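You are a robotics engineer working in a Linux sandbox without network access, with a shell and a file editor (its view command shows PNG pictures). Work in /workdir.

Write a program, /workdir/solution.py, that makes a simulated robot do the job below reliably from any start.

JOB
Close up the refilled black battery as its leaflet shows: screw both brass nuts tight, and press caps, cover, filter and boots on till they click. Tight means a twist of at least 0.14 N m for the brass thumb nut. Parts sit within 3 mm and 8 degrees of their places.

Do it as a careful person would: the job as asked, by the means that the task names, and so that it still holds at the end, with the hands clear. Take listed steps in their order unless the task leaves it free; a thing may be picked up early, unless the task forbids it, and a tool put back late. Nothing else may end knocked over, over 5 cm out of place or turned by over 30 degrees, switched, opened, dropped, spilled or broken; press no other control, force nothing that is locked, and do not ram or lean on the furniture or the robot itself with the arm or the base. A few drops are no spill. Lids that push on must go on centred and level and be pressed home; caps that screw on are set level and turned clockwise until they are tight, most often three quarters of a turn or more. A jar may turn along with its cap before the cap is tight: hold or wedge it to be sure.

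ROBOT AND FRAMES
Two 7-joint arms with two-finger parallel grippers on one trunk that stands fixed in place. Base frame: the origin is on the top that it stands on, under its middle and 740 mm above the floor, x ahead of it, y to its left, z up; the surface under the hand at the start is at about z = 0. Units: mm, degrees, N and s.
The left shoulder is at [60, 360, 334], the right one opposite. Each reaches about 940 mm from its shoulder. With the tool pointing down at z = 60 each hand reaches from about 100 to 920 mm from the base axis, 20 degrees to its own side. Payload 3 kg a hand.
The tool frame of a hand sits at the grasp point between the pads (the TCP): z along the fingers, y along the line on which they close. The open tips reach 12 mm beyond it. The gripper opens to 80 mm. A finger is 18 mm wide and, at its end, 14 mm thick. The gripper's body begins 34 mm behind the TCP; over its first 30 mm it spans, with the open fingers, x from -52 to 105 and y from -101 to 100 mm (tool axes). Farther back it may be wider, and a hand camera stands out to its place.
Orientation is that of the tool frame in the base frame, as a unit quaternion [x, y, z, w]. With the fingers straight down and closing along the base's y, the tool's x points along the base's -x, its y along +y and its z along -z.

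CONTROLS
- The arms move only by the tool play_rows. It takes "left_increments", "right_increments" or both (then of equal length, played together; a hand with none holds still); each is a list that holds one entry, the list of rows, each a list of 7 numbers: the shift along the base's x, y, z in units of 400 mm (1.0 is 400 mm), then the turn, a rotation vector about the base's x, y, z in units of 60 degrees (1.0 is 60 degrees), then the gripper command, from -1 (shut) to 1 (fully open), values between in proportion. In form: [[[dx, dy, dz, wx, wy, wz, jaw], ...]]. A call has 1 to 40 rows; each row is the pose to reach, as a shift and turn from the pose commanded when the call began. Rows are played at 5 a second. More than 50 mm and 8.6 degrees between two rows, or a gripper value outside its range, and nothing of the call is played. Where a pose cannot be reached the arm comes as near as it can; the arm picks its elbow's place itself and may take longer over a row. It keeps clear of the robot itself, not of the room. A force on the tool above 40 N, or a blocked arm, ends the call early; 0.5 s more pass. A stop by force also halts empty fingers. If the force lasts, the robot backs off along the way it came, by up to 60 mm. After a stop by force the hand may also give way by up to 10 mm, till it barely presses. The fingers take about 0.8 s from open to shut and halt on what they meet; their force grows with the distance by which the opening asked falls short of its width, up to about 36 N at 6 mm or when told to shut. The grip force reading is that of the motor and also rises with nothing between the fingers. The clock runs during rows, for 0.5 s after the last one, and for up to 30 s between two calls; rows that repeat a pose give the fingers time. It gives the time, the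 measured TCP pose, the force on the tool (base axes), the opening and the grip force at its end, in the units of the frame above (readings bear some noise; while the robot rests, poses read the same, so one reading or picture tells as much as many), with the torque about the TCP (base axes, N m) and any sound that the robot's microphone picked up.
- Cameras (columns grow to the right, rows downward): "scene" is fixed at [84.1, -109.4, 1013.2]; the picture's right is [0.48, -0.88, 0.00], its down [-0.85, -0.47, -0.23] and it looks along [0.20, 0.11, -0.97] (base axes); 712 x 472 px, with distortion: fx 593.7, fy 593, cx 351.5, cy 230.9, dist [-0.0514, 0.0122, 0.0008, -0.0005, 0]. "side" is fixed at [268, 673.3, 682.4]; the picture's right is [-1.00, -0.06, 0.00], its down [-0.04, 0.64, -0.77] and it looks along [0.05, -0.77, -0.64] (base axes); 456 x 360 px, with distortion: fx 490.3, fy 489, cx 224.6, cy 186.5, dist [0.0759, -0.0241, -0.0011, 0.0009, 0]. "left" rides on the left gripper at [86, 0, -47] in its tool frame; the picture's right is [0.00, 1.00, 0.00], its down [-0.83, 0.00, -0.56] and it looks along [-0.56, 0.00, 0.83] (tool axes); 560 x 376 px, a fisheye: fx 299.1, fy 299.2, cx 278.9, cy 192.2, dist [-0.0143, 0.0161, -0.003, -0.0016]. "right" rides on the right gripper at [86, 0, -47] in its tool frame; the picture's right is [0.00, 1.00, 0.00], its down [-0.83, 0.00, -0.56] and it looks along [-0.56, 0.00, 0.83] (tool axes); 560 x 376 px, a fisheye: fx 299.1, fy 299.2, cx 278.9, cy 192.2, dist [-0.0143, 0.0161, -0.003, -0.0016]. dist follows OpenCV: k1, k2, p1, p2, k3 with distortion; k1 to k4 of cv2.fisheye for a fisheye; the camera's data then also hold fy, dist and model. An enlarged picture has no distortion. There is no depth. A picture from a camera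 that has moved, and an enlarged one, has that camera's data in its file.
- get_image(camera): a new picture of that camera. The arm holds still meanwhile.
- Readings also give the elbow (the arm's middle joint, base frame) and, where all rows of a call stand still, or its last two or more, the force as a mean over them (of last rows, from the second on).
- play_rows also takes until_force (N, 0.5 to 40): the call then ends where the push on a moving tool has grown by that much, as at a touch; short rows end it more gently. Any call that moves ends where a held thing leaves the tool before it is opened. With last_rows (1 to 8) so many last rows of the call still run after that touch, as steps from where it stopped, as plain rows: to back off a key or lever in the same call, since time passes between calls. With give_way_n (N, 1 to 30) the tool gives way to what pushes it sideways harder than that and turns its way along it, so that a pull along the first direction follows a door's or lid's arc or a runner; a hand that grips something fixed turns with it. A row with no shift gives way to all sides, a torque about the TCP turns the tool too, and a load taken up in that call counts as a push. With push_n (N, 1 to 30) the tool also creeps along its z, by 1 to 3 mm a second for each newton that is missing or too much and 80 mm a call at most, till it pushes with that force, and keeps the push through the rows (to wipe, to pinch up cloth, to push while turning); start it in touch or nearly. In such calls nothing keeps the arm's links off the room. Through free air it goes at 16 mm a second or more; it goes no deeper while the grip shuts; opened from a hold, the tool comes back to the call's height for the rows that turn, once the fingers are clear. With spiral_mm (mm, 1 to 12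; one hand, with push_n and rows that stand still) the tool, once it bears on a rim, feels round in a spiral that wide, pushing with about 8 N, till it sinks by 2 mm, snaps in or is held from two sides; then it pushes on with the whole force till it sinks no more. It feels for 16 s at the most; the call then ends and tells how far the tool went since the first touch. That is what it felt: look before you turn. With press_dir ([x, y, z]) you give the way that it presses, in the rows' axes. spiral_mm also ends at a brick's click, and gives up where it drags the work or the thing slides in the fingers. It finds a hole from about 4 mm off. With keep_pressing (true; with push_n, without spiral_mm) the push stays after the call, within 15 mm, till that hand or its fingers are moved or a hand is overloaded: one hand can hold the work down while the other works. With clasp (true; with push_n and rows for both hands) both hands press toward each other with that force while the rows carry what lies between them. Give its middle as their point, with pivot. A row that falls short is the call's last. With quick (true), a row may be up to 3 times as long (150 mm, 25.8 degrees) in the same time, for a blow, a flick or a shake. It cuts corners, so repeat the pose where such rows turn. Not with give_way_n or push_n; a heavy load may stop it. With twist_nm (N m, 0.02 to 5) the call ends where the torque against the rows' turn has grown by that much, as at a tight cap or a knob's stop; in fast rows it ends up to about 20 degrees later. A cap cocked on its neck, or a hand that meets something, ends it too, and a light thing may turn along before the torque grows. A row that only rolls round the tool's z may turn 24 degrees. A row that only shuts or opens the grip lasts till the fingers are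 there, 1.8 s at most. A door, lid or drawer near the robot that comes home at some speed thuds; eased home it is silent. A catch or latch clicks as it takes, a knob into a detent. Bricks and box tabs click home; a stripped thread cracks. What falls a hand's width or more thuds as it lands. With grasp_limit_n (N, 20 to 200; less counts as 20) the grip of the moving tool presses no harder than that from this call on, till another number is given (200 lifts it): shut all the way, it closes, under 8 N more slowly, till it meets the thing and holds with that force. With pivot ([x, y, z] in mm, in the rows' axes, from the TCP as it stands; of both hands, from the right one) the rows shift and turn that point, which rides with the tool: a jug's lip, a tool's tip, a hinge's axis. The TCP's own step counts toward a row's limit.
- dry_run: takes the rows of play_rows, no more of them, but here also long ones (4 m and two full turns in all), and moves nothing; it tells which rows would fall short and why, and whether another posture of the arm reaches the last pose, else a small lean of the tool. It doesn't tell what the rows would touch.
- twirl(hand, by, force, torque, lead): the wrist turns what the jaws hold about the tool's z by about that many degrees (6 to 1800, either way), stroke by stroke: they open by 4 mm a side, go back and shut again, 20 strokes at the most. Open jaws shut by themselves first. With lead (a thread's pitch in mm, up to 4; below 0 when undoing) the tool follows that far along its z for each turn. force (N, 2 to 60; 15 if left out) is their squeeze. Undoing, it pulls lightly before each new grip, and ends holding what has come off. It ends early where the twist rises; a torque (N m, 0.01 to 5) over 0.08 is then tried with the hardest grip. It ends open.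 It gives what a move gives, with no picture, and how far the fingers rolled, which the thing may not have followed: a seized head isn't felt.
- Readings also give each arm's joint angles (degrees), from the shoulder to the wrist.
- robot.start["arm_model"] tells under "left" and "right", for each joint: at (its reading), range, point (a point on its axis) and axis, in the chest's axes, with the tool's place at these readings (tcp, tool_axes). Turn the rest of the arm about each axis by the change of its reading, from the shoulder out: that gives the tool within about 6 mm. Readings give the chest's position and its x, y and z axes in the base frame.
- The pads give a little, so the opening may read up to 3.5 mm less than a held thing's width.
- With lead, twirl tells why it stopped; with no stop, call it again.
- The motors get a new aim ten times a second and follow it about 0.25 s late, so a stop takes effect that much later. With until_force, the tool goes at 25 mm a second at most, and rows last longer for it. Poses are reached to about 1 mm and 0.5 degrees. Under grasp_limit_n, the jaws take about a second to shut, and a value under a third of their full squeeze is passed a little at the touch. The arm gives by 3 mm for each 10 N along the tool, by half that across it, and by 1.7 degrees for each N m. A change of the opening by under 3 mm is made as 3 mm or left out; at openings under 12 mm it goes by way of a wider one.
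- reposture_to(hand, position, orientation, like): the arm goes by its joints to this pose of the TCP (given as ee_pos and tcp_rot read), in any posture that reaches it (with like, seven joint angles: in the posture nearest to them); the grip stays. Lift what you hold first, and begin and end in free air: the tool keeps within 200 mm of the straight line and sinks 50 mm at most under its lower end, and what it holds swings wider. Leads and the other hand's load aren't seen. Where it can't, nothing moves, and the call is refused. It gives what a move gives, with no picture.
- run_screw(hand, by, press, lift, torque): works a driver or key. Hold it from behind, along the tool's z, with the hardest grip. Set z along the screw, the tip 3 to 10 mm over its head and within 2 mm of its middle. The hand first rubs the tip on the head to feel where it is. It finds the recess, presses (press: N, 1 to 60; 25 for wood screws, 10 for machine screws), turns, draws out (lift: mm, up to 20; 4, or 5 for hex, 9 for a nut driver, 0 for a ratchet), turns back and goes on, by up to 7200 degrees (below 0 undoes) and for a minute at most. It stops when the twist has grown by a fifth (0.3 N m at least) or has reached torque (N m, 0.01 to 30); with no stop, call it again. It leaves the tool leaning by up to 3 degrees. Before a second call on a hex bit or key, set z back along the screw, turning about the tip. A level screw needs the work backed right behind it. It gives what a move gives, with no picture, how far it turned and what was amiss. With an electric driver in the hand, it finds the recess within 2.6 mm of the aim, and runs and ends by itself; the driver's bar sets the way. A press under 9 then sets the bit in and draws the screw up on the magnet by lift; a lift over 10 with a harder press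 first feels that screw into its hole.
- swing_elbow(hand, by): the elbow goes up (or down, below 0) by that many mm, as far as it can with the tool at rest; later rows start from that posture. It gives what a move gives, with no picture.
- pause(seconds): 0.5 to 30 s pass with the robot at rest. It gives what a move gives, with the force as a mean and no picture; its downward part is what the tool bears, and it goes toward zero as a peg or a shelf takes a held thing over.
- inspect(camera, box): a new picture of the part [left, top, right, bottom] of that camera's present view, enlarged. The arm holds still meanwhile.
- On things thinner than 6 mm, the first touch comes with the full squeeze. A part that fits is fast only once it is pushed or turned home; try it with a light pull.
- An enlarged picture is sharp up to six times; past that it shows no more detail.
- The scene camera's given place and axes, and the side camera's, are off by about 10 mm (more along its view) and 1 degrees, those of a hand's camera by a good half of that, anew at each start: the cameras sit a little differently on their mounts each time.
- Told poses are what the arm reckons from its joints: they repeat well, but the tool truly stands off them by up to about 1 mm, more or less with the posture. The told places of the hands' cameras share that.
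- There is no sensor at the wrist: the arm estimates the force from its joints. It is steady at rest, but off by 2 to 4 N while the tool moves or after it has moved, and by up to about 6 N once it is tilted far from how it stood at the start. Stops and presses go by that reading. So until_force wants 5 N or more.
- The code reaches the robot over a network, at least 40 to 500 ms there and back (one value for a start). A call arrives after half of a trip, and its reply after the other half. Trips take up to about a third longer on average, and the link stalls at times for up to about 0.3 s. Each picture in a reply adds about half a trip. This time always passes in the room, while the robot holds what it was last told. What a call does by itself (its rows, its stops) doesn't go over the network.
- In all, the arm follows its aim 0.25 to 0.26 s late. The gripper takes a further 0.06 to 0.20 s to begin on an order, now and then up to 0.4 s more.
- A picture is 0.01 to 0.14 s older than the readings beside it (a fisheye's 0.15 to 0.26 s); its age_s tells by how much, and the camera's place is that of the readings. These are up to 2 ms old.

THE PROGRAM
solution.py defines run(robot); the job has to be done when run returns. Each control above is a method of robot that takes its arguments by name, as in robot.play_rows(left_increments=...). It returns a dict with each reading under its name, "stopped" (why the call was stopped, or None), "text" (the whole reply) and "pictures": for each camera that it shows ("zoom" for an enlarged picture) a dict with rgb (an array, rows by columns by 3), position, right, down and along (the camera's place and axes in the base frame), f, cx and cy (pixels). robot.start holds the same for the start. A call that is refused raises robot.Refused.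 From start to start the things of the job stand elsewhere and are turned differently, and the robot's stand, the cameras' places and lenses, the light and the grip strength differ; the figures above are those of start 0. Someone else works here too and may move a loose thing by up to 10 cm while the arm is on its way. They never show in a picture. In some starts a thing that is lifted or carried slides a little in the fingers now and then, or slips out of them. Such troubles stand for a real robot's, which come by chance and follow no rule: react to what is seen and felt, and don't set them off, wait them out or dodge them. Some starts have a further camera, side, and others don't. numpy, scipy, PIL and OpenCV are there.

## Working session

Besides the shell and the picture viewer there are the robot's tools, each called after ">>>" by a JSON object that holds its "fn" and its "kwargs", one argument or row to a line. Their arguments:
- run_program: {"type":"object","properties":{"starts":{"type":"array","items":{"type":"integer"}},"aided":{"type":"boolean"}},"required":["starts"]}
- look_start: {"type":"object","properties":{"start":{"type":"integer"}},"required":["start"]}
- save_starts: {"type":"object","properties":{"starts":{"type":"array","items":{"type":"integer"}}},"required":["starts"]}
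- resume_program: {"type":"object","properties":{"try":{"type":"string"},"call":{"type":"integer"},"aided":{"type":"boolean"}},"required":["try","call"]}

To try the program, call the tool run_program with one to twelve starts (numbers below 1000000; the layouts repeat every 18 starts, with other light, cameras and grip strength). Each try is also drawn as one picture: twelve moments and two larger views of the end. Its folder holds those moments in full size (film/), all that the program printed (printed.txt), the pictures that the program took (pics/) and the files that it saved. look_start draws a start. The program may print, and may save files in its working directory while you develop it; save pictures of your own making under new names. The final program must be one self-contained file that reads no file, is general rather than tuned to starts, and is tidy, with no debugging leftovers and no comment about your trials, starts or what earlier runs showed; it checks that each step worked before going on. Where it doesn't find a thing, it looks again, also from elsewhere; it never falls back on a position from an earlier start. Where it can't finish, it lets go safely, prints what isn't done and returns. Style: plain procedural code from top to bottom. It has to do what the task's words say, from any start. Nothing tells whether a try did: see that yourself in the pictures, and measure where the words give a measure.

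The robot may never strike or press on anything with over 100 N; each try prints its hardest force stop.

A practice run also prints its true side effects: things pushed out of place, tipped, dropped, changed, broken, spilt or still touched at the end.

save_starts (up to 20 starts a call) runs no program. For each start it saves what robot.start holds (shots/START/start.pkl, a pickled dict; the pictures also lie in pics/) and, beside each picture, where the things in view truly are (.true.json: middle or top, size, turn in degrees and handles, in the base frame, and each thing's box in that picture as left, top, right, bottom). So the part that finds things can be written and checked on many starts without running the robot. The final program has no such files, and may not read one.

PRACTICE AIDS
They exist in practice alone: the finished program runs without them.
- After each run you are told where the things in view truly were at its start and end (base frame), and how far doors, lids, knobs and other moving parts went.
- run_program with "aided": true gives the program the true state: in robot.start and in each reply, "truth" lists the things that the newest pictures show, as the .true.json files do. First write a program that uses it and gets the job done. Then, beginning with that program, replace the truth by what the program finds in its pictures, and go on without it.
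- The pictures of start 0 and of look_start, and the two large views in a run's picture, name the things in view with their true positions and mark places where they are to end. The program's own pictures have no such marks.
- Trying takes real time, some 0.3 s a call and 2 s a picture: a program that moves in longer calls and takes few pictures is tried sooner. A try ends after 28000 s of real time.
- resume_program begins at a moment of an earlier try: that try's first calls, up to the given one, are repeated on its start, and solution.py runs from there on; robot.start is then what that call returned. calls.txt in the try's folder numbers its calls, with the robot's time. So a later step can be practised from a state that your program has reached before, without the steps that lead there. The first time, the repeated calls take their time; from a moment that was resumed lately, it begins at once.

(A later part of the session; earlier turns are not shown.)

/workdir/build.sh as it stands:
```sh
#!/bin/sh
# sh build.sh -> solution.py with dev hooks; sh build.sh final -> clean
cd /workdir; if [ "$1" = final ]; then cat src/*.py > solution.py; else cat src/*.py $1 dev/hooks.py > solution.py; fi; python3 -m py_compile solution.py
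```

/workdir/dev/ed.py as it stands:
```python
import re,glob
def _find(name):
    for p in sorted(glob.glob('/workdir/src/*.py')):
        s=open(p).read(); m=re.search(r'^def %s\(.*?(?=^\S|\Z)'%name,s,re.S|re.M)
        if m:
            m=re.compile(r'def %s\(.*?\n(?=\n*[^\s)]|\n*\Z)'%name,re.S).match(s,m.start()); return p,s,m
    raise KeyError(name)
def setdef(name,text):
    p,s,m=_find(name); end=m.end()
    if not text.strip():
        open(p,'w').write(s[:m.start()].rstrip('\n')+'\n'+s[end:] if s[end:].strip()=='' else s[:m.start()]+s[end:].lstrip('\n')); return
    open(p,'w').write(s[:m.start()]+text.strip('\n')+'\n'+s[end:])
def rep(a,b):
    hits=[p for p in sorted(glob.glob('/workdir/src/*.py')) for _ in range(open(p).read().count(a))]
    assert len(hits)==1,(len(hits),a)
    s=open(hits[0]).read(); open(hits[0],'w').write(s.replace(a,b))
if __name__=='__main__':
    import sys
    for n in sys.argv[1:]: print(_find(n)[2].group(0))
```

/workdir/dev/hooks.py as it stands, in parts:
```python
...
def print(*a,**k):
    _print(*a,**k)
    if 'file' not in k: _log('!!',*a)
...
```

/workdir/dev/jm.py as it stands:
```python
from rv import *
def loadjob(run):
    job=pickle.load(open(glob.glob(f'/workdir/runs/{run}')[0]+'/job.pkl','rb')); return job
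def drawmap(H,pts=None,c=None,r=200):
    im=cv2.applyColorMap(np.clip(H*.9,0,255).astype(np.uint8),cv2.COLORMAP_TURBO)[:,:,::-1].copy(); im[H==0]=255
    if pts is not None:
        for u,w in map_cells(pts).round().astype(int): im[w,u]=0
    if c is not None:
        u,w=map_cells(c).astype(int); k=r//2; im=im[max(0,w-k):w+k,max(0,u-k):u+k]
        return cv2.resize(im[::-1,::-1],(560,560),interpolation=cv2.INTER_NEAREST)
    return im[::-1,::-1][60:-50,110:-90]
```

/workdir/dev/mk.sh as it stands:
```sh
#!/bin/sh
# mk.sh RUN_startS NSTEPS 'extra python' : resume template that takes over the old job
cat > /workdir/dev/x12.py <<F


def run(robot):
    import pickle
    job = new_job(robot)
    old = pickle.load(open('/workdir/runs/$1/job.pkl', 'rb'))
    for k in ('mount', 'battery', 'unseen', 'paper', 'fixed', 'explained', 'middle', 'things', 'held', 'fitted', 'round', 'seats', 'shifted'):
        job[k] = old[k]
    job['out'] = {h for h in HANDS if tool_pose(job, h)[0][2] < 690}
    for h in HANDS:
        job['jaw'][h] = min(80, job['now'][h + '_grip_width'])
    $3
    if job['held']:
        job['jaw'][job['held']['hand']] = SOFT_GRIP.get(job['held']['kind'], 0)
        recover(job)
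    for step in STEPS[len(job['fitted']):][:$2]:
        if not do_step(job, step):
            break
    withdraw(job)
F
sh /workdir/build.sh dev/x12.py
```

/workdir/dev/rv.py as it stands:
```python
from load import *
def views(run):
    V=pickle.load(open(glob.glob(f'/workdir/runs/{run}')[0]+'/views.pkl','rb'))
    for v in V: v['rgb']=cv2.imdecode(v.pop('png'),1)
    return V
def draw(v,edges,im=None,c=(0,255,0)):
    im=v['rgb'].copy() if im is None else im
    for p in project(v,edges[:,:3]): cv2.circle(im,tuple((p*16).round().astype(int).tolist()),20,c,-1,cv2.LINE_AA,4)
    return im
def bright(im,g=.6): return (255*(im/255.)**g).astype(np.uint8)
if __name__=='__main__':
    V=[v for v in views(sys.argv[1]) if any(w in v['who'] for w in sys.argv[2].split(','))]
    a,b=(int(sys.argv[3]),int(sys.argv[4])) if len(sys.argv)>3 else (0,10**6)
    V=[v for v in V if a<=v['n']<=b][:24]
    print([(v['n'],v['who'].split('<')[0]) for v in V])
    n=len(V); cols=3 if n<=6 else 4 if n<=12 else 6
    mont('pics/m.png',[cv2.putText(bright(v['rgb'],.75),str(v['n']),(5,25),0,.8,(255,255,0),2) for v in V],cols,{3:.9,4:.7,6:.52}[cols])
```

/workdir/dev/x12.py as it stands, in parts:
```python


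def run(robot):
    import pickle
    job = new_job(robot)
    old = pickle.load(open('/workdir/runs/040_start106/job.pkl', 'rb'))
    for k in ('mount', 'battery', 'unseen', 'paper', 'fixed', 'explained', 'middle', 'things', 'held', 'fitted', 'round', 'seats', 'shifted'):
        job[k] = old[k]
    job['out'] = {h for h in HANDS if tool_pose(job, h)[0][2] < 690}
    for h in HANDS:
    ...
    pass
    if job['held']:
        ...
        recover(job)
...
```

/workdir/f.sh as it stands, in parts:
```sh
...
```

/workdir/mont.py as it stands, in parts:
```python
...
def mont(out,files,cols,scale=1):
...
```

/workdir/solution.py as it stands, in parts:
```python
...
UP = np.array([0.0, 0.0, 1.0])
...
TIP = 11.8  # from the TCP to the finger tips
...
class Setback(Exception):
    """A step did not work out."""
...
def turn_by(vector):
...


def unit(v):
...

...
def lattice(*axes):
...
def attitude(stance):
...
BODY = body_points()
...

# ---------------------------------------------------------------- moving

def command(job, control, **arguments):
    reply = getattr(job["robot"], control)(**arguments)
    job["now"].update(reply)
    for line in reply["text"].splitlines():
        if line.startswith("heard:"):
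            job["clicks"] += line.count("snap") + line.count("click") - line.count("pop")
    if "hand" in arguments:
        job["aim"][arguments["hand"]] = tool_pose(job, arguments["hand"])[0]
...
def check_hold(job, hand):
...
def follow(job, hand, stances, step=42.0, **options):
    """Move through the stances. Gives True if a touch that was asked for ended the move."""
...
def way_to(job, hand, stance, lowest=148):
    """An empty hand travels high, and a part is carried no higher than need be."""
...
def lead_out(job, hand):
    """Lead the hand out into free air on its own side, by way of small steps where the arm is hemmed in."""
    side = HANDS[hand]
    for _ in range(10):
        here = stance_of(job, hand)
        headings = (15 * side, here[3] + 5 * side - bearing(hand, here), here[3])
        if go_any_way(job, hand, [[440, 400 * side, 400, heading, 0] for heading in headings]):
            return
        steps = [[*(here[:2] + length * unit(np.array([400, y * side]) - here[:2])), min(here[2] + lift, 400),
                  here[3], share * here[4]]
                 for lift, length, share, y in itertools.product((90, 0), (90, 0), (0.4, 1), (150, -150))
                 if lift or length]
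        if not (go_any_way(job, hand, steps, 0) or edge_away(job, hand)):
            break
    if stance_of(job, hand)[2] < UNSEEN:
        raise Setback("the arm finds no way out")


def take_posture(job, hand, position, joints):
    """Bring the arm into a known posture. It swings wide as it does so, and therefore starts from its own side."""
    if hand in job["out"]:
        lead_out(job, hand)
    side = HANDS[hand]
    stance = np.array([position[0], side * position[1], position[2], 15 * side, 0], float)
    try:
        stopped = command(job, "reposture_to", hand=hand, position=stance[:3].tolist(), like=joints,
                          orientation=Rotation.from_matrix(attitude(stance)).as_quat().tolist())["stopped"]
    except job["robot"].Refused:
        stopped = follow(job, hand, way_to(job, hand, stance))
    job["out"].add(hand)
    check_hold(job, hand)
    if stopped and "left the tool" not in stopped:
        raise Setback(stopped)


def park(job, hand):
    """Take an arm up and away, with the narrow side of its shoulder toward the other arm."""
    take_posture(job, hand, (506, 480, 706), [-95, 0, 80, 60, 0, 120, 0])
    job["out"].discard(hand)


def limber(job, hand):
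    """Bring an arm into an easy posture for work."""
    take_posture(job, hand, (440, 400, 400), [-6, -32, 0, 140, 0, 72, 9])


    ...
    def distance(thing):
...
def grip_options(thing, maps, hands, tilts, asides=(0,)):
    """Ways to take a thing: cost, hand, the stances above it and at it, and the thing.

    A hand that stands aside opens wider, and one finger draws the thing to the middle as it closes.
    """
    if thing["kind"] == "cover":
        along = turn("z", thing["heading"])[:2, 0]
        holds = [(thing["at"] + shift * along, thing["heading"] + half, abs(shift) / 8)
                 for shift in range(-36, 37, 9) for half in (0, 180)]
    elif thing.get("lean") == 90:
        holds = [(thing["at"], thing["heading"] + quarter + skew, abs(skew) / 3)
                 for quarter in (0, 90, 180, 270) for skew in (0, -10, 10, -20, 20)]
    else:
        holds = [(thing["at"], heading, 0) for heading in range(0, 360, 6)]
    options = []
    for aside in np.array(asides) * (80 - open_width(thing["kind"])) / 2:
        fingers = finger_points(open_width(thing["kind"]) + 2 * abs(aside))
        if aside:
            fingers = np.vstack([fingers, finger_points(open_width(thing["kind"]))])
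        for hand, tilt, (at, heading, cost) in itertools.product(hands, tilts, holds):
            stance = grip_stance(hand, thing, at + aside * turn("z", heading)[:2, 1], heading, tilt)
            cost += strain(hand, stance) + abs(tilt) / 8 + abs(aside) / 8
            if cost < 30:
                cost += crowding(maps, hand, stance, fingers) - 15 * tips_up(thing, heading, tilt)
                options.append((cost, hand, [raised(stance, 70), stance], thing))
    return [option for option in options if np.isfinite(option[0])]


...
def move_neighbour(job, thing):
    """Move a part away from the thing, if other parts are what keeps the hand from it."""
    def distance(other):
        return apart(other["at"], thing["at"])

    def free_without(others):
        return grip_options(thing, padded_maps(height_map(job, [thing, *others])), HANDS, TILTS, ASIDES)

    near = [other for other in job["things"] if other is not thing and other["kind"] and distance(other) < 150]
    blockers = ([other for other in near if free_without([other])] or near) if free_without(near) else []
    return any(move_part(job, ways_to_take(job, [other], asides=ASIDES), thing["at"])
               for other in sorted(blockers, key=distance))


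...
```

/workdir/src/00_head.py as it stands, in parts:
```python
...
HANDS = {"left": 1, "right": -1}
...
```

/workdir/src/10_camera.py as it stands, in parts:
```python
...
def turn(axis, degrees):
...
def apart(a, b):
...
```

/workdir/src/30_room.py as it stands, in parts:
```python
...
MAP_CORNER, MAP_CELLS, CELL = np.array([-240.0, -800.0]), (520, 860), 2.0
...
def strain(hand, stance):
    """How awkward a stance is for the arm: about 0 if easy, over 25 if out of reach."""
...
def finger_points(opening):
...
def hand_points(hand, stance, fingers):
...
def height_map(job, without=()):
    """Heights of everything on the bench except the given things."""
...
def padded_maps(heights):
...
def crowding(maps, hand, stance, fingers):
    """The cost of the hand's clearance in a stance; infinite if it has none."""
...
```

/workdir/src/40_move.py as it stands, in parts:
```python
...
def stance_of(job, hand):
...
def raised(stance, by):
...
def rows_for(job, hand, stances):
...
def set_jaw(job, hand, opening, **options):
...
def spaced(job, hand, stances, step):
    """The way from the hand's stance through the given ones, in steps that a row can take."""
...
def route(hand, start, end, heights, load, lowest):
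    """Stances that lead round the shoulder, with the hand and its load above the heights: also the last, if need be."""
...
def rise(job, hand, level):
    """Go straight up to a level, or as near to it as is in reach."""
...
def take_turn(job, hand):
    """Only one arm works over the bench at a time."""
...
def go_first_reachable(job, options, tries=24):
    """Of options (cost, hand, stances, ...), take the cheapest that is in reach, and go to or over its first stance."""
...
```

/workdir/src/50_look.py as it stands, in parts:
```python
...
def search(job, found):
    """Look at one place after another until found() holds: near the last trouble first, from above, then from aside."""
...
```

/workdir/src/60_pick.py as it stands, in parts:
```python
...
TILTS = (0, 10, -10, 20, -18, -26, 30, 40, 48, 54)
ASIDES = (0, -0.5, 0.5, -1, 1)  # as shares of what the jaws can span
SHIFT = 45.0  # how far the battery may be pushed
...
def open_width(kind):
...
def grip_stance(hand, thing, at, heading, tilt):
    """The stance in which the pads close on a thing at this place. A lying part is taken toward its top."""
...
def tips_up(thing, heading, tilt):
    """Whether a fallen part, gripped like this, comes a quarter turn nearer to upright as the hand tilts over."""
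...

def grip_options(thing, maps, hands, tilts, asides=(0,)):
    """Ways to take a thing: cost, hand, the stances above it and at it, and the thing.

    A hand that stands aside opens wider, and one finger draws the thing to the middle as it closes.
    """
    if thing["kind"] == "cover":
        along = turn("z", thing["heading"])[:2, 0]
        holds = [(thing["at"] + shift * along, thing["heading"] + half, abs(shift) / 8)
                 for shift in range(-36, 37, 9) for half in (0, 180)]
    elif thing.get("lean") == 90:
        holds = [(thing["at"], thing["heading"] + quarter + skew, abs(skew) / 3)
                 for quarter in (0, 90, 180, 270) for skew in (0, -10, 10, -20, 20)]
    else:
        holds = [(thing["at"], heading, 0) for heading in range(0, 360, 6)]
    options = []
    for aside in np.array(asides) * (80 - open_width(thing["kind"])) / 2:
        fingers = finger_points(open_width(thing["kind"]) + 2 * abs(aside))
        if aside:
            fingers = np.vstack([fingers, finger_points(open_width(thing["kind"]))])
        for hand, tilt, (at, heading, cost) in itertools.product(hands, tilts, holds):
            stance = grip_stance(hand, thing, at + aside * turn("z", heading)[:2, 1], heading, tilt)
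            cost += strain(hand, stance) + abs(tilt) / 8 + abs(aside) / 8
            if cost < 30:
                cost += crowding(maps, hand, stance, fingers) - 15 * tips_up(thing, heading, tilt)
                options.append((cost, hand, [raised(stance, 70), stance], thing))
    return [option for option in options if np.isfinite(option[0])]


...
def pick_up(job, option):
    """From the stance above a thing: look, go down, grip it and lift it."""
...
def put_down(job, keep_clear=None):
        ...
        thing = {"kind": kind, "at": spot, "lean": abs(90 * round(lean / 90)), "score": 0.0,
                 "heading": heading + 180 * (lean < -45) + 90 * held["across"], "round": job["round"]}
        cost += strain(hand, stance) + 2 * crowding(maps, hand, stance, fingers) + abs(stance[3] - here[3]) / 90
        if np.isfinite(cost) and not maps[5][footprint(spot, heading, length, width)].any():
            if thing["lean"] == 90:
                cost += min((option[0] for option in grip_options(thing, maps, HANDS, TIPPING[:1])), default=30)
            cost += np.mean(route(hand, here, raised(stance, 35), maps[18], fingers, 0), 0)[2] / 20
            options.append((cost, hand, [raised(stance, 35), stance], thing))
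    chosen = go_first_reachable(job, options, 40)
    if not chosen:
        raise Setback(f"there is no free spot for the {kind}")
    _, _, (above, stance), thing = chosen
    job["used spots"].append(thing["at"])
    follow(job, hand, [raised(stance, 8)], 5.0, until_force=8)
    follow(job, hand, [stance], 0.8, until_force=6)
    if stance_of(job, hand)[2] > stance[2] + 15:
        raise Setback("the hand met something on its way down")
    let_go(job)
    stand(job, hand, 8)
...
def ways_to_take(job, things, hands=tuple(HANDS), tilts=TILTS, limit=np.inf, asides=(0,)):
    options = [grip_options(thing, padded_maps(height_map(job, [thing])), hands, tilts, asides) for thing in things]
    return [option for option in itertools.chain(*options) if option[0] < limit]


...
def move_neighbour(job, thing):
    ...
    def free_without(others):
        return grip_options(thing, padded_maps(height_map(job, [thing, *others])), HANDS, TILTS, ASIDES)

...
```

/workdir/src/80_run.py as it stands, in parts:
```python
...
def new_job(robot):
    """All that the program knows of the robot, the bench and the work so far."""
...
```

```bash
cd /workdir && cat > dev/v5.py <<'E'
from jm import *
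job=loadjob('042_start127'); V=views('042_start127')
T=[t for v in V for t in v['things'] if t['kind']=='nut' and apart(t['at'],(110,-260))<20]
print({(*t['at'].round().tolist(),t.get('lean'),round(t.get('heading',0))) for t in T})
t=T[-1]; maps=padded_maps(height_map(job,[t]))
rows=[]
for hand,tilt,h in itertools.product(HANDS,(30,40,48,54,60,-26),range(0,360,10)):
    s=grip_stance(hand,t,t['at'],h,tilt); a=strain(hand,s); c=crowding(maps,hand,s,finger_points(27))
    if a<40: rows.append((hand[0],tilt,h,round(a),c))
print(rows)
E
python3 dev/v5.py; n=$(grep -n -m1 'no hand can get at the nut' runs/042_start127/trace.txt | cut -d: -f1); head -$n runs/042_start127/trace.txt | tail -40 | grep dry | cut -c1-140 | tail -4
```

```text
{(111.0, -260.0, 90, -26), (113.0, -258.0, 90, -25)}
[('l', 30, 0, 31, inf), ('l', 30, 10, 33, inf), ('l', 30, 20, 34, inf), ('l', 30, 30, 35, inf), ('l', 30, 40, 37, inf), ('l', 30, 50, 38, inf), ('l', 30, 60, 37, inf), ('l', 30, 70, 35, inf), ('l', 30, 80, 34, inf), ('l', 30, 90, 33, inf), ('l', 30, 100, 37, inf), ('l', 30, 110, 37, inf), ('l', 30, 120, 37, inf), ('l', 30, 130, 37, inf), ('l', 30, 140, 31, inf), ('l', 30, 150, 31, inf), ('l', 30, 160, 30, inf), ('l', 30, 170, 30, inf), ('l', 30, 180, 30, inf), ('l', 30, 190, 30, inf), ('l', 30, 200, 30, inf), ('l', 30, 210, 30, inf), ('l', 30, 220, 30, inf), ('l', 30, 230, 31, inf), ('l', 30, 240, 31, inf), ('l', 30, 250, 32, inf), ('l', 30, 260, 33, inf), ('l', 30, 270, 33, inf), ('l', 30, 280, 33, inf), ('l', 30, 290, 33, inf), ('l', 30, 300, 32, inf), ('l', 30, 310, 32, inf), ('l', 30, 320, 31, inf), ('l', 30, 330, 31, inf), ('l', 30, 340, 31, inf), ('l', 30, 350, 31, inf), ('l', 40, 0, 31, inf), ('l', 40, 10, 27, inf), ('l', 40, 20, 31, inf), ('l', 40, 30, 35, inf), ('l', 40, 40, 37, inf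), ('l', 40, 50, 38, inf), ('l', 40, 60, 37, inf), ('l', 40, 70, 35, inf), ('l', 40, 80, 34, inf), ('l', 40, 90, 39, inf), ('l', 40, 100, 36, inf), ('l', 40, 110, 32, inf), ('l', 40, 120, 32, inf), ('l', 40, 130, 37, inf), ('l', 40, 140, 37, inf), ('l', 40, 150, 37, inf), ('l', 40, 160, 30, inf), ('l', 40, 170, 30, inf), ('l', 40, 180, 30, inf), ('l', 40, 190, 30, inf), ('l', 40, 200, 30, inf), ('l', 40, 210, 30, inf), ('l', 40, 220, 32, inf), ('l', 40, 230, 33, inf), ('l', 40, 240, 34, inf), ('l', 40, 250, 35, inf), ('l', 40, 260, 36, inf), ('l', 40, 270, 36, inf), ('l', 40, 280, 36, inf), ('l', 40, 290, 36, inf), ('l', 40, 300, 35, inf), ('l', 40, 310, 34, inf), ('l', 40, 320, 33, inf), ('l', 40, 330, 32, inf), ('l', 40, 340, 31, inf), ('l', 40, 350, 31, inf), ('l', 48, 0, 26, inf), ('l', 48, 10, 19, inf), ('l', 48, 20, 21, inf), ('l', 48, 30, 23, inf), ('l', 48, 40, 25, inf), ('l', 48, 50, 27, 9.0), ('l', 48, 60, 26, 9.0), ('l', 48, 70, 24, 9.0), ('l', 48, 80, 29, inf), ('l', 48, 90, 27, inf), ('l', 48, 100, 25, inf), ('l', 48, 110, 23, inf), ('l', 48, 120, 25, inf), ('l', 48, 130, 37, inf), ('l', 48, 140, 37, inf), ('l', 48, 150, 37, inf), ('l', 48, 160, 30, inf), ('l', 48, 170, 30, inf), ('l', 48, 180, 30, inf), ('l', 48, 190, 30, inf), ('l', 48, 200, 30, inf), ('l', 48, 210, 32, inf), ('l', 48, 220, 33, inf), ('l', 48, 230, 35, inf), ('l', 48, 240, 37, inf), ('l', 48, 310, 37, inf), ('l', 48, 320, 35, inf), ('l', 48, 330, 34, inf), ('l', 48, 340, 32, inf), ('l', 48, 350, 31, inf), ('l', 54, 0, 21, inf), ('l', 54, 10, 11, inf), ('l', 54, 20, 12, inf), ('l', 54, 30, 11, inf), ('l', 54, 40, 11, inf), ('l', 54, 50, 12, inf), ('l', 54, 60, 10, 9.0), ('l', 54, 70, 9, inf), ('l', 54, 80, 14, inf), ('l', 54, 90, 14, 3.0), ('l', 54, 100, 14, inf), ('l', 54, 110, 15, inf), ('l',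 54, 120, 19, inf), ('l', 54, 130, 33, inf), ('l', 54, 140, 37, inf), ('l', 54, 150, 37, inf), ('l', 54, 160, 30, inf), ('l', 54, 170, 30, inf), ('l', 54, 180, 30, inf), ('l', 54, 190, 30, inf), ('l', 54, 200, 31, inf), ('l', 54, 210, 33, inf), ('l', 54, 220, 35, inf), ('l', 54, 230, 39, inf), ('l', 54, 320, 39, inf), ('l', 54, 330, 35, inf), ('l', 54, 340, 33, inf), ('l', 54, 350, 32, inf), ('l', 60, 0, 17, inf), ('l', 60, 10, 5, inf), ('l', 60, 20, 6, inf), ('l', 60, 30, 7, inf), ('l', 60, 40, 9, inf), ('l', 60, 50, 10, inf), ('l', 60, 60, 8, inf), ('l', 60, 70, 7, inf), ('l', 60, 80, 12, inf), ('l', 60, 90, 11, 3.0), ('l', 60, 100, 10, inf), ('l', 60, 110, 9, inf), ('l', 60, 120, 15, inf), ('l', 60, 130, 29, inf), ('l', 60, 140, 37, inf), ('l', 60, 150, 37, inf), ('l', 60, 160, 36, inf), ('l', 60, 170, 30, inf), ('l', 60, 180, 30, inf), ('l', 60, 190, 30, inf), ('l', 60, 200, 32, inf), ('l', 60, 210, 34, inf), ('l', 60, 220, 36, inf), ('l', 60, 330, 36, inf), ('l', 60, 340, 34, inf), ('l', 60, 350, 32, inf), ('l', -26, 0, 32, inf), ('l', -26, 10, 33, inf), ('l', -26, 20, 34, inf), ('l', -26, 30, 35, inf), ('l', -26, 40, 37, inf), ('l', -26, 50, 38, inf), ('l', -26, 60, 37, inf), ('l', -26, 70, 36, inf), ('l', -26, 80, 35, inf), ('l', -26, 90, 34, inf), ('l', -26, 100, 33, inf), ('l', -26, 110, 32, inf), ('l', -26, 120, 32, inf), ('l', -26, 130, 31, inf), ('l', -26, 140, 31, inf), ('l', -26, 150, 31, inf), ('l', -26, 160, 30, inf), ('l', -26, 170, 30, inf), ('l', -26, 180, 30, inf), ('l', -26, 190, 30, inf), ('l', -26, 200, 21, inf), ('l', -26, 210, 15, inf), ('l', -26, 220, 13, inf), ('l', -26, 230, 12, inf), ('l', -26, 240, 12, inf), ('l', -26, 250, 12, inf), ('l', -26, 260, 13, inf), ('l', -26, 270, 14, inf), ('l', -26, 280, 17, inf), ('l', -26, 290, 23, inf), ('l',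 -26, 300, 36, inf), ('l', -26, 310, 31, inf), ('l', -26, 320, 31, inf), ('l', -26, 330, 31, inf), ('l', -26, 340, 31, inf), ('l', -26, 350, 31, inf), ('r', 48, 10, 39, inf), ('r', 48, 20, 31, inf), ('r', 48, 30, 25, inf), ('r', 48, 40, 24, inf), ('r', 48, 50, 24, 9.0), ('r', 48, 60, 24, 9.0), ('r', 48, 70, 24, 9.0), ('r', 48, 80, 30, inf), ('r', 48, 90, 30, inf), ('r', 48, 100, 33, inf), ('r', 54, 0, 39, inf), ('r', 54, 10, 18, inf), ('r', 54, 20, 14, inf), ('r', 54, 30, 12, inf), ('r', 54, 40, 10, inf), ('r', 54, 50, 9, inf), ('r', 54, 60, 8, 9.0), ('r', 54, 70, 8, inf), ('r', 54, 80, 15, inf), ('r', 54, 90, 16, 3.0), ('r', 54, 100, 18, inf), ('r', 54, 110, 20, inf), ('r', 54, 120, 33, inf), ('r', 60, 0, 26, inf), ('r', 60, 10, 9, inf), ('r', 60, 20, 8, inf), ('r', 60, 30, 7, inf), ('r', 60, 40, 6, inf), ('r', 60, 50, 6, inf), ('r', 60, 60, 6, inf), ('r', 60, 70, 6, inf), ('r', 60, 80, 12, inf), ('r', 60, 90, 12, 3.0), ('r', 60, 100, 13, inf), ('r', 60, 110, 13, inf), ('r', 60, 120, 20, inf)]
713   dry r  row 19, 20, 21, 22, 23, 24, 25, 26, 27 (row 19: the arm would meet the robot's body; short by 7.0 mm and 2.0 degrees; another p
740   dry l row 26, 27, 28, 29, 30 (row 26: the arm would meet the robot's body; short by 5.0 mm and 0.0 degrees; no clear posture reaches t
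741   dry l row 26, 27, 28, 29, 30 (row 26: the arm would meet the robot's body; short by 6.0 mm and 0.0 degrees; no clear posture reaches t
```

```bash
cd /workdir && cat > /tmp/e.py <<'E'
import sys; sys.path.insert(0,'/workdir/dev')
from ed import *
rep('''# ---------------------------------------------------------------- moving

def command''','''# ---------------------------------------------------------------- moving

# Places of the left TCP, each with the arm's joint angles; the right arm mirrors them.
LIMBER = ((440, 400, 400), (-6, -32, 0, 140, 0, 72, 9))
PARKED = ((506, 480, 706), (-95, 0, 80, 60, 0, 120, 0))  # the narrow side of the shoulder is toward the other arm
FREE_AIR = ((-100, 60, 320), (540, 760, 1300))  # two corners of the space in which the left hand may swing


def command''')
setdef('take_posture','''def pose_by_joints(job, hand, joints):
    model = job["robot"].start["arm_model"][hand]
    position, rotation = np.array(model["tcp"], float), np.array(model["tool_axes"], float).T
    for angle, at, point, axis in reversed(list(zip(joints, model["at"], model["point"], model["axis"]))):
        swing = turn_by((angle - at) * unit(np.array(axis, float)))
        position, rotation = point + swing @ (position - point), swing @ rotation
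    return position + job["now"]["chest position"], rotation


def reposture(job, hand, position, rotation, joints):
    """Go to a pose by the joints. Gives False if the robot refuses."""
    try:
        stopped = command(job, "reposture_to", hand=hand, position=position.tolist(), like=list(map(float, joints)),
                          orientation=Rotation.from_matrix(rotation).as_quat().tolist())["stopped"]
    except job["robot"].Refused:
        return False
    check_hold(job, hand)
    if stopped and "left the tool" not in stopped:
        raise Setback(stopped)
    return True


def unwind(job, hand):
    """Bring the joints near to the limber posture in small steps, on a way that keeps the hand in free air."""
    start = np.array(job["now"][hand + "_joint angles"], float)
    low, high = np.array(job["robot"].start["arm_model"][hand]["range"]).T
    shares = np.linspace(0, 1, 2 + int(np.abs(LIMBER[1] - start).max() / 25))[1:-1, None]

    def postures(detour):
        return np.clip(start + (LIMBER[1] - start) * shares + detour * np.sin(np.pi * shares), low + 4, high - 4)

    def outside(joints):
        position, rotation = pose_by_joints(job, hand, joints)
        points = (np.vstack([BODY[::9], TIP * UP]) @ rotation.T + position) * [1, HANDS[hand], 1]
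        return np.abs(points - np.clip(points, *FREE_AIR)).max()

    detours = lattice(*4 * [(-8, -4, 0, 4, 8)], [0], (-6, 0, 6), [0]) * len(shares)
    best = min(detours, key=lambda detour: sum(map(outside, postures(detour))) + np.linalg.norm(detour) / 10)
    for joints in postures(best):
        reposture(job, hand, *pose_by_joints(job, hand, joints), joints)


def take_posture(job, hand, position, joints):
    """Bring the arm into a known posture. It swings as it does so, and therefore starts from its own side."""
    if hand in job["out"]:
        lead_out(job, hand)
        unwind(job, hand)
    job["out"].add(hand)
    stance = np.array([position[0], HANDS[hand] * position[1], position[2], 15 * HANDS[hand], 0], float)
    if not reposture(job, hand, stance[:3], attitude(stance), joints):
        follow(job, hand, way_to(job, hand, stance))
''')
setdef('park','''def park(job, hand):
    take_posture(job, hand, *PARKED)
    job["out"].discard(hand)
''')
setdef('limber','''def limber(job, hand):
    take_posture(job, hand, *LIMBER)
''')
rep("[[440, 400 * side, 400, heading, 0] for heading in headings]","[[*np.multiply(LIMBER[0], (1, side, 1)), heading, 0] for heading in headings]")
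rep('''        holds = [(thing["at"], thing["heading"] + quarter + skew, abs(skew) / 3)
                 for quarter in (0, 90, 180, 270) for skew in (0, -10, 10, -20, 20)]''','''        skews = range(-45, 45, 5) if any(asides) else range(-20, 21, 10)
        holds = [(thing["at"], thing["heading"] + quarter + skew, abs(skew) / 3)
                 for quarter in (0, 90, 180, 270) for skew in skews]''')
rep("distance(other) < 150]","distance(other) < 230]")
E
python3 /tmp/e.py; sh build.sh; cat > dev/v5.py <<'E'
from jm import *
import time,types
S=pickle.load(open('/workdir/shots/8/start.pkl','rb'))
import solution
for hand in HANDS:
  job={'robot':types.SimpleNamespace(start=S),'now':dict(S)}
  print(pose_by_joints(job,hand,S[hand+'_joint angles'])[0].round(),S[hand+'_ee_pos'],pose_by_joints(job,hand,LIMBER[1])[0].round(),pose_by_joints(job,hand,PARKED[1])[0].round())
def rp(job,hand,p,r,j): print(j.round(),p.round(),(BODY@r.T+p).max(0).round()[0])
unwind.__globals__['reposture']=rp
for q in ([103.9, 58.0, -129.8, 135.9, 40.5, 90.2, -28.9],[20,-30,10,140,150,-10,-100],[0,-30,0,140,0,70,9]):
    job['now']['right_joint angles']=q; t=time.time(); unwind(job,'right'); print(time.time()-t)
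E
python3 dev/v5.py; grep -h -A1 'take_posture<limber' runs/042_start131/trace.txt | head -3 | cut -c1-150
```

```text
[374. 532. 370.] [374.2, 531.4, 369.5] [439. 400. 399.] [506. 480. 706.]
[597.  17. 310.] [596.8, 17.1, 309.6] [ 439. -400.  398.] [ 506. -480.  707.]
[  96.   33. -128.  127.   34.  102.  -23.] [ 432. -443.  388.] 540.0
[  85.   11. -121.  120.   27.  110.  -16.] [ 415. -492.  369.] 555.0
[  69.   -7. -105.  118.   20.  111.  -10.] [ 403. -515.  351.] 554.0
[ 48. -19. -78. 121.  14. 104.  -4.] [ 406. -502.  361.] 549.0
[ 22. -27. -42. 129.   7.  90.   3.] [ 420. -458.  397.] 521.0
1.1587097644805908
[ 16. -41.   9. 140. 129.   2. -84.] [ 489. -225.  565.] 490.0
[ 13. -49.   7. 140. 107.  13. -69.] [ 464. -239.  667.] 486.0
[  9. -54.   6. 140.  86.  25. -53.] [ 436. -239.  709.] 471.0
[  5. -55.   4. 140.  64.  37. -38.] [ 434. -239.  687.] 471.0
[  1. -50.   3. 140.  43.  49. -22.] [ 452. -261.  610.] 481.0
[ -2. -42.   1. 140.  21.  60.  -7.] [ 462. -316.  502.] 493.0
1.3759181499481201
0.020838022232055664
37 50.1 take_posture<limber reposture_to r [439.9, -400.0, 399.3] F [1.2, 0.1, 1.1] Tz -0.05 w 80.0 0.0  
39 54.0 travel<look_down  r [322.2, -281.7, 393.8] F [-0.9, -2.6, 1.5] Tz -0.19 w 80.0 0.1  
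--
```

```bash
cd /workdir && n=$(grep -n -m1 '== STEP nut True' runs/042_start127/trace.txt | cut -d: -f1); sed -n "$((n-1))p" runs/042_start127/trace.txt | cut -c1-80; sh dev/mk.sh 042_start127 1 pass
```

```text
   seen_above_home [ 0.4 -0.3  0.8] 0.94
```

```bash
cd /workdir && n=$(grep -n -m1 '== STEP nut True' runs/042_start127/trace.txt | cut -d: -f1); sed -n "$((n-3)),$((n+2))p" runs/042_start127/trace.txt | cut -c1-80
```

```text
683 1299.4 stroke<screw_tight  l [255.5, -16.2, 116.3] F [-0.1, 0.2, 0.3] Tz -0.
685 1301.3 seen_above_home  l [255.1, -15.9, 158.5] F [-0.5, -0.6, -1.2] Tz -0.0
   seen_above_home [ 0.4 -0.3  0.8] 0.94
== STEP nut True 8
688 1310.4 travel<look_down  l [260.0, -88.2, 393.0] F [-1.8, 0.5, -2.8] Tz -0.0
  chose (0.5, 'left', [260.0, -88.0, 393.0, -41.0, 34.0], [115, 18, -62, 95, 21,
```

```bash
cd /workdir && sh dev/mk.sh 042_start127 1 "job['battery'] = job['battery'] - [42, 4, 0, 0]; job['shifted'] = False"
```

```text
(no output)
```

>>> {"fn": "resume_program", "kwargs": {
  "try": "042_start127",
  "call": 685
}}

```text
start 127: the program ran to its end; ended at 4640 s after 1808 calls; force stops 0; side effects: none; picture: runs/044_start127/film.png
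truly, at the start (base frame, mm): refilled battery middle [228.0, -80.0, 58.0], turned -85.0 degrees; terminal spacer middle [120.0, -168.0, 5.0], turned -69.0 degrees; terminal spacer middle [91.0, 0.0, 5.0], turned 20.0 degrees; rubber valve cap middle [198.0, 122.0, 6.0], turned -62.0 degrees; rubber valve cap middle [440.0, 117.0, 6.0], turned -37.0 degrees; rubber valve cap middle [307.0, -129.0, 6.0], turned 129.0 degrees; rubber valve cap middle [142.0, 131.0, 6.0], turned 157.0 degrees; rubber valve cap middle [309.0, -69.0, 6.0], turned 167.0 degrees; rubber valve cap middle [60.0, -56.0, 6.0], turned 155.0 degrees; long valve cover middle [319.0, 234.0, 7.0], turned -80.0 degrees; white vent filter middle [259.0, 57.0, 9.0], turned 147.0 degrees; brass thumb nut middle [141.0, -66.0, 6.0], turned 107.0 degrees; brass thumb nut middle [297.0, -205.0, 6.0], turned -123.0 degrees; red terminal boot middle [21.0, -100.0, 15.0], turned 156.0 degrees; black terminal boot middle [334.0, -292.0, 15.0], turned 146.0 degrees; leaflet middle [555.0, -145.0, 133.0], turned -87.0 degrees
truly, at the end (base frame, mm): refilled battery middle [270.0, -77.0, 58.0], turned -86.0 degrees; terminal spacer middle [304.0, -135.0, 99.0], turned -10.0 degrees; terminal spacer middle [296.0, -14.0, 98.0], turned 15.0 degrees; rubber valve cap middle [249.0, -43.0, 86.0], turned -89.0 degrees; rubber valve cap middle [250.0, -66.0, 86.0], turned -99.0 degrees; rubber valve cap middle [247.0, -19.0, 86.0], turned 133.0 degrees; rubber valve cap middle [252.0, -90.0, 86.0], turned -7.0 degrees; rubber valve cap middle [254.0, -113.0, 86.0], turned -105.0 degrees; long valve cover middle [251.0, -78.0, 87.0], turned -87.0 degrees; white vent filter middle [301.0, -75.0, 95.0], turned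 147.0 degrees; brass thumb nut middle [296.0, -14.0, 108.0], turned 104.0 degrees; brass thumb nut middle [110.0, -260.0, 9.0], turned -115.0 degrees; red terminal boot middle [340.0, 119.0, 15.0], turned -165.0 degrees; black terminal boot middle [355.0, -226.0, 15.0], turned 168.0 degrees
nut: no hand can get at the nut
nut: no hand can get at the nut
nut: no hand can get at the nut
nut: no hand can get at the nut
nut: no hand can get at the nut
nut: no hand can get at the nut
nut: no hand can get at the nut
nut: no hand can get at the nut
nut: no hand can get at the nut
nut: no hand can get at the nut
nut: no hand can get at the nut
nut: no hand can get at the nut
nut: no hand can get at the nut
nut: the hand met something on its way down
```

```bash
cd /workdir && cat > dev/v5.py <<'E'
from jm import *
job=loadjob('044_start127'); V=views('044_start127')
T=[t for v in V for t in v['things'] if t['kind']=='nut' and apart(t['at'],(110,-260))<20]
t=T[-1]
o=sorted(ways_to_take(job,[t],asides=ASIDES),key=lambda o:o[0]); print(len(o),[(round(c),h[0],s[1].round().tolist()) for c,h,s,_ in o[:6]], sorted({round(s[1][3]) for c,h,s,_ in o}))
H=height_map(job,[t])
mont('/workdir/pics/m.png',[drawmap(H,hand_points('left',grip_stance('left',t,t['at'],h,54),finger_points(27))[::3],t['at']+[20,100],250) for h in(30,90)],2,.8)
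E
python3 dev/v5.py; grep dry runs/044*/trace.txt | grep -o -E '\(row [0-9]+: [^;]*; short by [0-9]+' | sed 's/(row [0-9]*: //' | sort | uniq -c | sort -rn | head -6; grep -c unwind runs/044*/trace.txt; grep -c REFUSED runs/044*/trace.txt; ./f.sh 044_start127 'met something' 4 0 170
```

```text
8 [(26, 'r', [112.0, -257.0, 19.0, 60.0, 54.0]), (28, 'l', [112.0, -257.0, 19.0, -300.0, 54.0]), (30, 'r', [112.0, -256.0, 19.0, 65.0, 54.0]), (31, 'l', [112.0, -256.0, 19.0, -295.0, 54.0]), (32, 'r', [111.0, -256.0, 19.0, 70.0, 54.0]), (32, 'l', [111.0, -256.0, 19.0, -290.0, 54.0])] [-305, -300, -295, -290, 55, 60, 65, 70]
     62 the arm would meet the robot's body; short by 4
     56 the arm would meet the robot's body; short by 29
     52 the arm would meet the robot's body; short by 5
     50 the arm would meet the robot's body; short by 28
     45 the arm would meet the robot's body; short by 65
     43 the arm would meet the robot's body; short by 7
26
0
=== 044_start127
  chose (23.8,'left',[93.0,-241.0,19.0,-300.0,54.0],[5,78,67,122,-112,11,-156])
1797 4609.4 pick_up<move_part  l [93.0,-240.6,146.9] F [-1.5,2.9,1.1] w 26.7 0.1  
1798 4612.7 lower<pick_up  l [92.8,-240.7,97.4] F [-0.8,3.7,1.4] w 26.7 0.1  
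1799 4614.0 lower<pick_up  l [92.7,-241.6,97.7] F [-0.7,4.2,0.5] w 26.7 0.1  the left forearm leant on something,up to 42 N | hardest press of base,trunk or arm so far: 4
!! nut: the hand met something on its way down
```

View /workdir/pics/m.png

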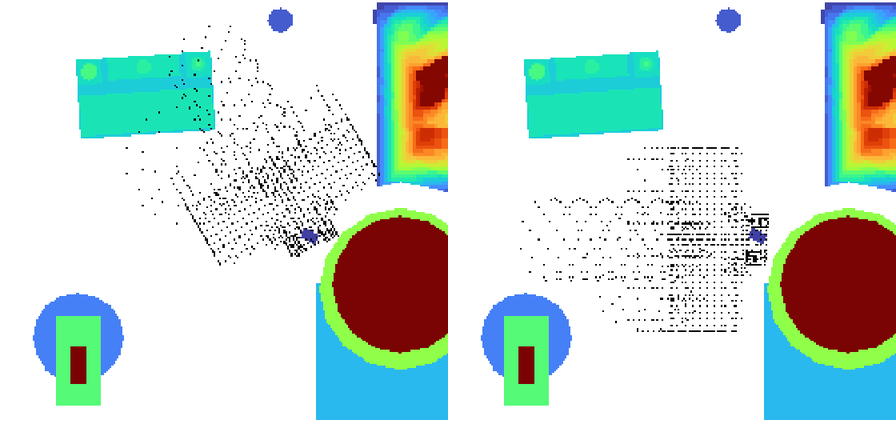

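```bash
cd /workdir && cat > dev/x11.py <<'E'


def run(robot):
    import re
    job = new_job(robot)
    for h in HANDS: rise(job, h, 400)
    t = {'kind': 'nut', 'lean': 90, 'heading': -26, 'at': np.array([110., -260])}
    for hand in ('left', 'right'):
        take_turn(job, hand); limber(job, hand)
        for real, asked in ((80, 80), (80, 27), (27, 27)):
            set_jaw(job, hand, real); job['jaw'][hand] = asked
            for h in (30, 60, 90):
                out = []
                for back, up in ((0, 0), (5, 0), (10, 0), (0, 5), (0, 10), (10, 10)):
                    s = grip_stance(hand, t, t['at'] + back * turn('z', h)[:2, 0], h, 54); s[2] += up
                    fine = spaced(job, hand, route(hand, stance_of(job, hand), raised(s, 150), np.zeros(MAP_CELLS), finger_points(20), 148) + [s], 42.0)
                    text = command(job, 'dry_run', **{hand + '_increments': [rows_for(job, hand, fine[::-1 - len(fine) // 40][::-1])]})['text']
                    m = re.search(r'\(row (\d+): ([^;]*); short by (\d+)', text)
                    out.append('ok' if not m else f"{int(m[1]) - min(len(fine), 40)}{m[2][-4:]}{m[3]}")
                print(hand[0], real, asked, h, *out)
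E
sh build.sh dev/x11.py
```

```text
(no output)
```

>>> {"fn": "run_program", "kwargs": {
  "starts": [127],
  "aided": true
}}

```text
start 127: the program ran to its end; ended at 80 s after 133 calls; force stops 0; side effects: none; picture: runs/045_start127/film.png
truly, at the start (base frame, mm): refilled battery middle [228.0, -80.0, 58.0], turned -85.0 degrees; terminal spacer middle [120.0, -168.0, 5.0], turned -69.0 degrees; terminal spacer middle [91.0, 0.0, 5.0], turned 20.0 degrees; rubber valve cap middle [198.0, 122.0, 6.0], turned -62.0 degrees; rubber valve cap middle [440.0, 117.0, 6.0], turned -37.0 degrees; rubber valve cap middle [307.0, -129.0, 6.0], turned 129.0 degrees; rubber valve cap middle [142.0, 131.0, 6.0], turned 157.0 degrees; rubber valve cap middle [309.0, -69.0, 6.0], turned 167.0 degrees; rubber valve cap middle [60.0, -56.0, 6.0], turned 155.0 degrees; long valve cover middle [319.0, 234.0, 7.0], turned -80.0 degrees; white vent filter middle [259.0, 57.0, 9.0], turned 147.0 degrees; brass thumb nut middle [141.0, -66.0, 6.0], turned 107.0 degrees; brass thumb nut middle [297.0, -205.0, 6.0], turned -123.0 degrees; red terminal boot middle [21.0, -100.0, 15.0], turned 156.0 degrees; black terminal boot middle [334.0, -292.0, 15.0], turned 146.0 degrees; leaflet middle [555.0, -145.0, 133.0], turned -87.0 degrees
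truly, at the end (base frame, mm): refilled battery middle [228.0, -80.0, 58.0], turned -85.0 degrees; terminal spacer middle [120.0, -168.0, 5.0], turned -69.0 degrees; terminal spacer middle [91.0, 0.0, 5.0], turned 20.0 degrees; rubber valve cap middle [198.0, 122.0, 6.0], turned -62.0 degrees; rubber valve cap middle [440.0, 117.0, 6.0], turned -37.0 degrees; rubber valve cap middle [307.0, -129.0, 6.0], turned 129.0 degrees; rubber valve cap middle [142.0, 131.0, 6.0], turned 157.0 degrees; rubber valve cap middle [309.0, -69.0, 6.0], turned 167.0 degrees; rubber valve cap middle [60.0, -56.0, 6.0], turned 155.0 degrees; long valve cover middle [319.0, 234.0, 7.0], turned -80.0 degrees; white vent filter middle [259.0, 57.0, 9.0], turned 147.0 degrees; brass thumb nut middle [141.0, -66.0, 6.0], turned 107.0 degrees; brass thumb nut middle [297.0, -205.0, 6.0], turned -123.0 degrees; red terminal boot middle [21.0, -100.0, 15.0], turned 156.0 degrees; black terminal boot middle [334.0, -292.0, 15.0], turned 146.0 degrees; plate pack middle [321.0, -428.0, 60.0], turned -90.0 degrees
l 80 80 30 -3body36 -3body36 -3body34 -3body30 -3body26 -3body25
l 80 80 60 -13body28 -13body25 ok -13body23 -13body19 ok
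l 80 80 90 -14body73 -14body67 -14body61 -14body68 -14body63 -14body50
l 80 27 30 -3body36 -3body36 -3body34 -3body30 -3body26 -3body25
l 80 27 60 -13body28 -13body25 ok -13body23 -13body19 ok
l 80 27 90 -14body73 -14body67 -14body61 -14body68 -14body63 -14body50
l 27 27 30 -3body36 -3body34 -3body28 -3body30 -3body26 -3body19
l 27 27 60 -14body61 ok ok -14body56 -14body52 ok
l 27 27 90 -14body72 -14body66 -14body59 -14body67 -14body62 -14body48
r 80 80 30 -3body38 -3body38 -3body36 -3body31 -3body27 -3body25
r 80 80 60 0body30 ok ok 0body25 0body19 ok
r 80 80 90 -3body37 -3body31 -3body25 -3body31 -3body27 -3body14
r 80 27 30 -3body38 -3body38 -3body36 -3body31 -3body27 -3body25
r 80 27 60 0body30 ok ok 0body25 0body19 ok
r 80 27 90 -3body37 -3body31 -3body25 -3body31 -3body27 -3body14
r 27 27 30 -3body38 -3body36 -3body30 -3body31 -3body27 -3body19
r 27 27 60 -3body25 0body28 ok -3body20 -3body16 ok
r 27 27 90 -3body36 -3body30 -3body22 -3body31 -3body27 -3body12
```

```bash
cd /workdir && cat > /tmp/e.py <<'E'
import sys; sys.path.insert(0,'/workdir/dev')
from ed import *
rep("ASIDES = (0, -0.5, 0.5, -1, 1)  # as shares of what the jaws can span",
"""# Where room is short the hand may stand aside (by a share of what the jaws can span) or back (mm) from a part.
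CENTRED = ((0, 0),)
OFF_CENTRE = (*CENTRED, (-0.5, 0), (0.5, 0), (-1, 0), (1, 0), (0, 5), (0, 10))""")
setdef('grip_options','''def grip_options(thing, maps, hands, tilts, offsets=CENTRED):
    """Ways to take a thing: cost, hand, the stances above it and at it, and the thing.

    A hand that stands aside opens wider, and one finger draws the thing to the middle as it closes.
    """
    if thing["kind"] == "cover":
        along = turn("z", thing["heading"])[:2, 0]
        holds = [(thing["at"] + shift * along, thing["heading"] + half, abs(shift) / 8)
                 for shift in range(-36, 37, 9) for half in (0, 180)]
    elif thing.get("lean") == 90:
        skews = range(-20, 21, 10) if offsets == CENTRED else range(-45, 45, 5)
        holds = [(thing["at"], thing["heading"] + quarter + skew, abs(skew) / 3)
                 for quarter in (0, 90, 180, 270) for skew in skews]
    else:
        holds = [(thing["at"], heading, 0) for heading in range(0, 360, 6)]
    options, opening = [], open_width(thing["kind"])
    for share, back in offsets:
        aside = share * (80 - opening) / 2
        fingers = np.vstack([finger_points(width) for width in {opening, opening + 2 * abs(aside)}])
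        for hand, tilt, (at, heading, cost) in itertools.product(hands, tilts, holds):
            stance = grip_stance(hand, thing, at + turn("z", heading)[:2, :2] @ (back, aside), heading, tilt)
            cost += strain(hand, stance) + abs(tilt) / 8 + abs(aside) / 8
            if cost < 30:
                cost += crowding(maps, hand, stance, fingers) + 1.5 * back - 15 * tips_up(thing, heading, tilt)
                options.append((cost, hand, [raised(stance, 70), stance], thing))
    return [option for option in options if np.isfinite(option[0])]
''')
import glob
for f in glob.glob('/workdir/src/*.py'):
    s=open(f).read()
    t=s.replace("asides=ASIDES","offsets=OFF_CENTRE").replace("TILTS, ASIDES)","TILTS, OFF_CENTRE)").replace("asides=(0,)","offsets=CENTRED").replace("hands, tilts, asides)","hands, tilts, offsets)")
    if t!=s: open(f,'w').write(t)
rep('''    chosen = go_first_reachable(job, options, 40)
    if chosen:
        pick_up(job, chosen)''','''    for hand, opening in {hand: open_width(thing["kind"]) for _, hand, _, thing in options}.items():
        set_jaw(job, hand, opening)  # what is in reach depends on it
    chosen = go_first_reachable(job, options, 40)
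    if chosen:
        pick_up(job, chosen)''')
E
python3 /tmp/e.py; grep -n -i "asides" src/*.py; sh dev/mk.sh 042_start127 1 "job['battery'] = job['battery'] - [42, 4, 0, 0]; job['shifted'] = False"
```

```text
(no output)
```

>>> {"fn": "resume_program", "kwargs": {
  "try": "042_start127",
  "call": 685
}}

```text
start 127: the program ran to its end; ended at 4557 s after 1798 calls; force stops 0; side effects: none; picture: runs/046_start127/film.png
truly, at the start (base frame, mm): refilled battery middle [228.0, -80.0, 58.0], turned -85.0 degrees; terminal spacer middle [120.0, -168.0, 5.0], turned -69.0 degrees; terminal spacer middle [91.0, 0.0, 5.0], turned 20.0 degrees; rubber valve cap middle [198.0, 122.0, 6.0], turned -62.0 degrees; rubber valve cap middle [440.0, 117.0, 6.0], turned -37.0 degrees; rubber valve cap middle [307.0, -129.0, 6.0], turned 129.0 degrees; rubber valve cap middle [142.0, 131.0, 6.0], turned 157.0 degrees; rubber valve cap middle [309.0, -69.0, 6.0], turned 167.0 degrees; rubber valve cap middle [60.0, -56.0, 6.0], turned 155.0 degrees; long valve cover middle [319.0, 234.0, 7.0], turned -80.0 degrees; white vent filter middle [259.0, 57.0, 9.0], turned 147.0 degrees; brass thumb nut middle [141.0, -66.0, 6.0], turned 107.0 degrees; brass thumb nut middle [297.0, -205.0, 6.0], turned -123.0 degrees; red terminal boot middle [21.0, -100.0, 15.0], turned 156.0 degrees; black terminal boot middle [334.0, -292.0, 15.0], turned 146.0 degrees; leaflet middle [555.0, -145.0, 133.0], turned -87.0 degrees
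truly, at the end (base frame, mm): refilled battery middle [271.0, -77.0, 58.0], turned -86.0 degrees; terminal spacer middle [305.0, -135.0, 98.0], turned -11.0 degrees; terminal spacer middle [296.0, -14.0, 98.0], turned 15.0 degrees; long valve cover middle [252.0, -78.0, 87.0], turned -86.0 degrees; white vent filter middle [302.0, -74.0, 95.0], turned 147.0 degrees; brass thumb nut middle [297.0, -14.0, 108.0], turned 105.0 degrees; brass thumb nut middle [305.0, -135.0, 108.0], turned 39.0 degrees; red terminal boot middle [341.0, 120.0, 15.0], turned -162.0 degrees; black terminal boot middle [355.0, -225.0, 15.0], turned 170.0 degrees
nut: no hand can get at the nut
nut: no hand can get at the nut
nut: no hand can get at the nut
nut: no hand can get at the nut
nut: no hand can get at the nut
nut: no hand can get at the nut
nut: no hand can get at the nut
nut: no hand can get at the nut
nut: no hand can get at the nut
nut: no hand can get at the nut
nut: no hand can get at the nut
```

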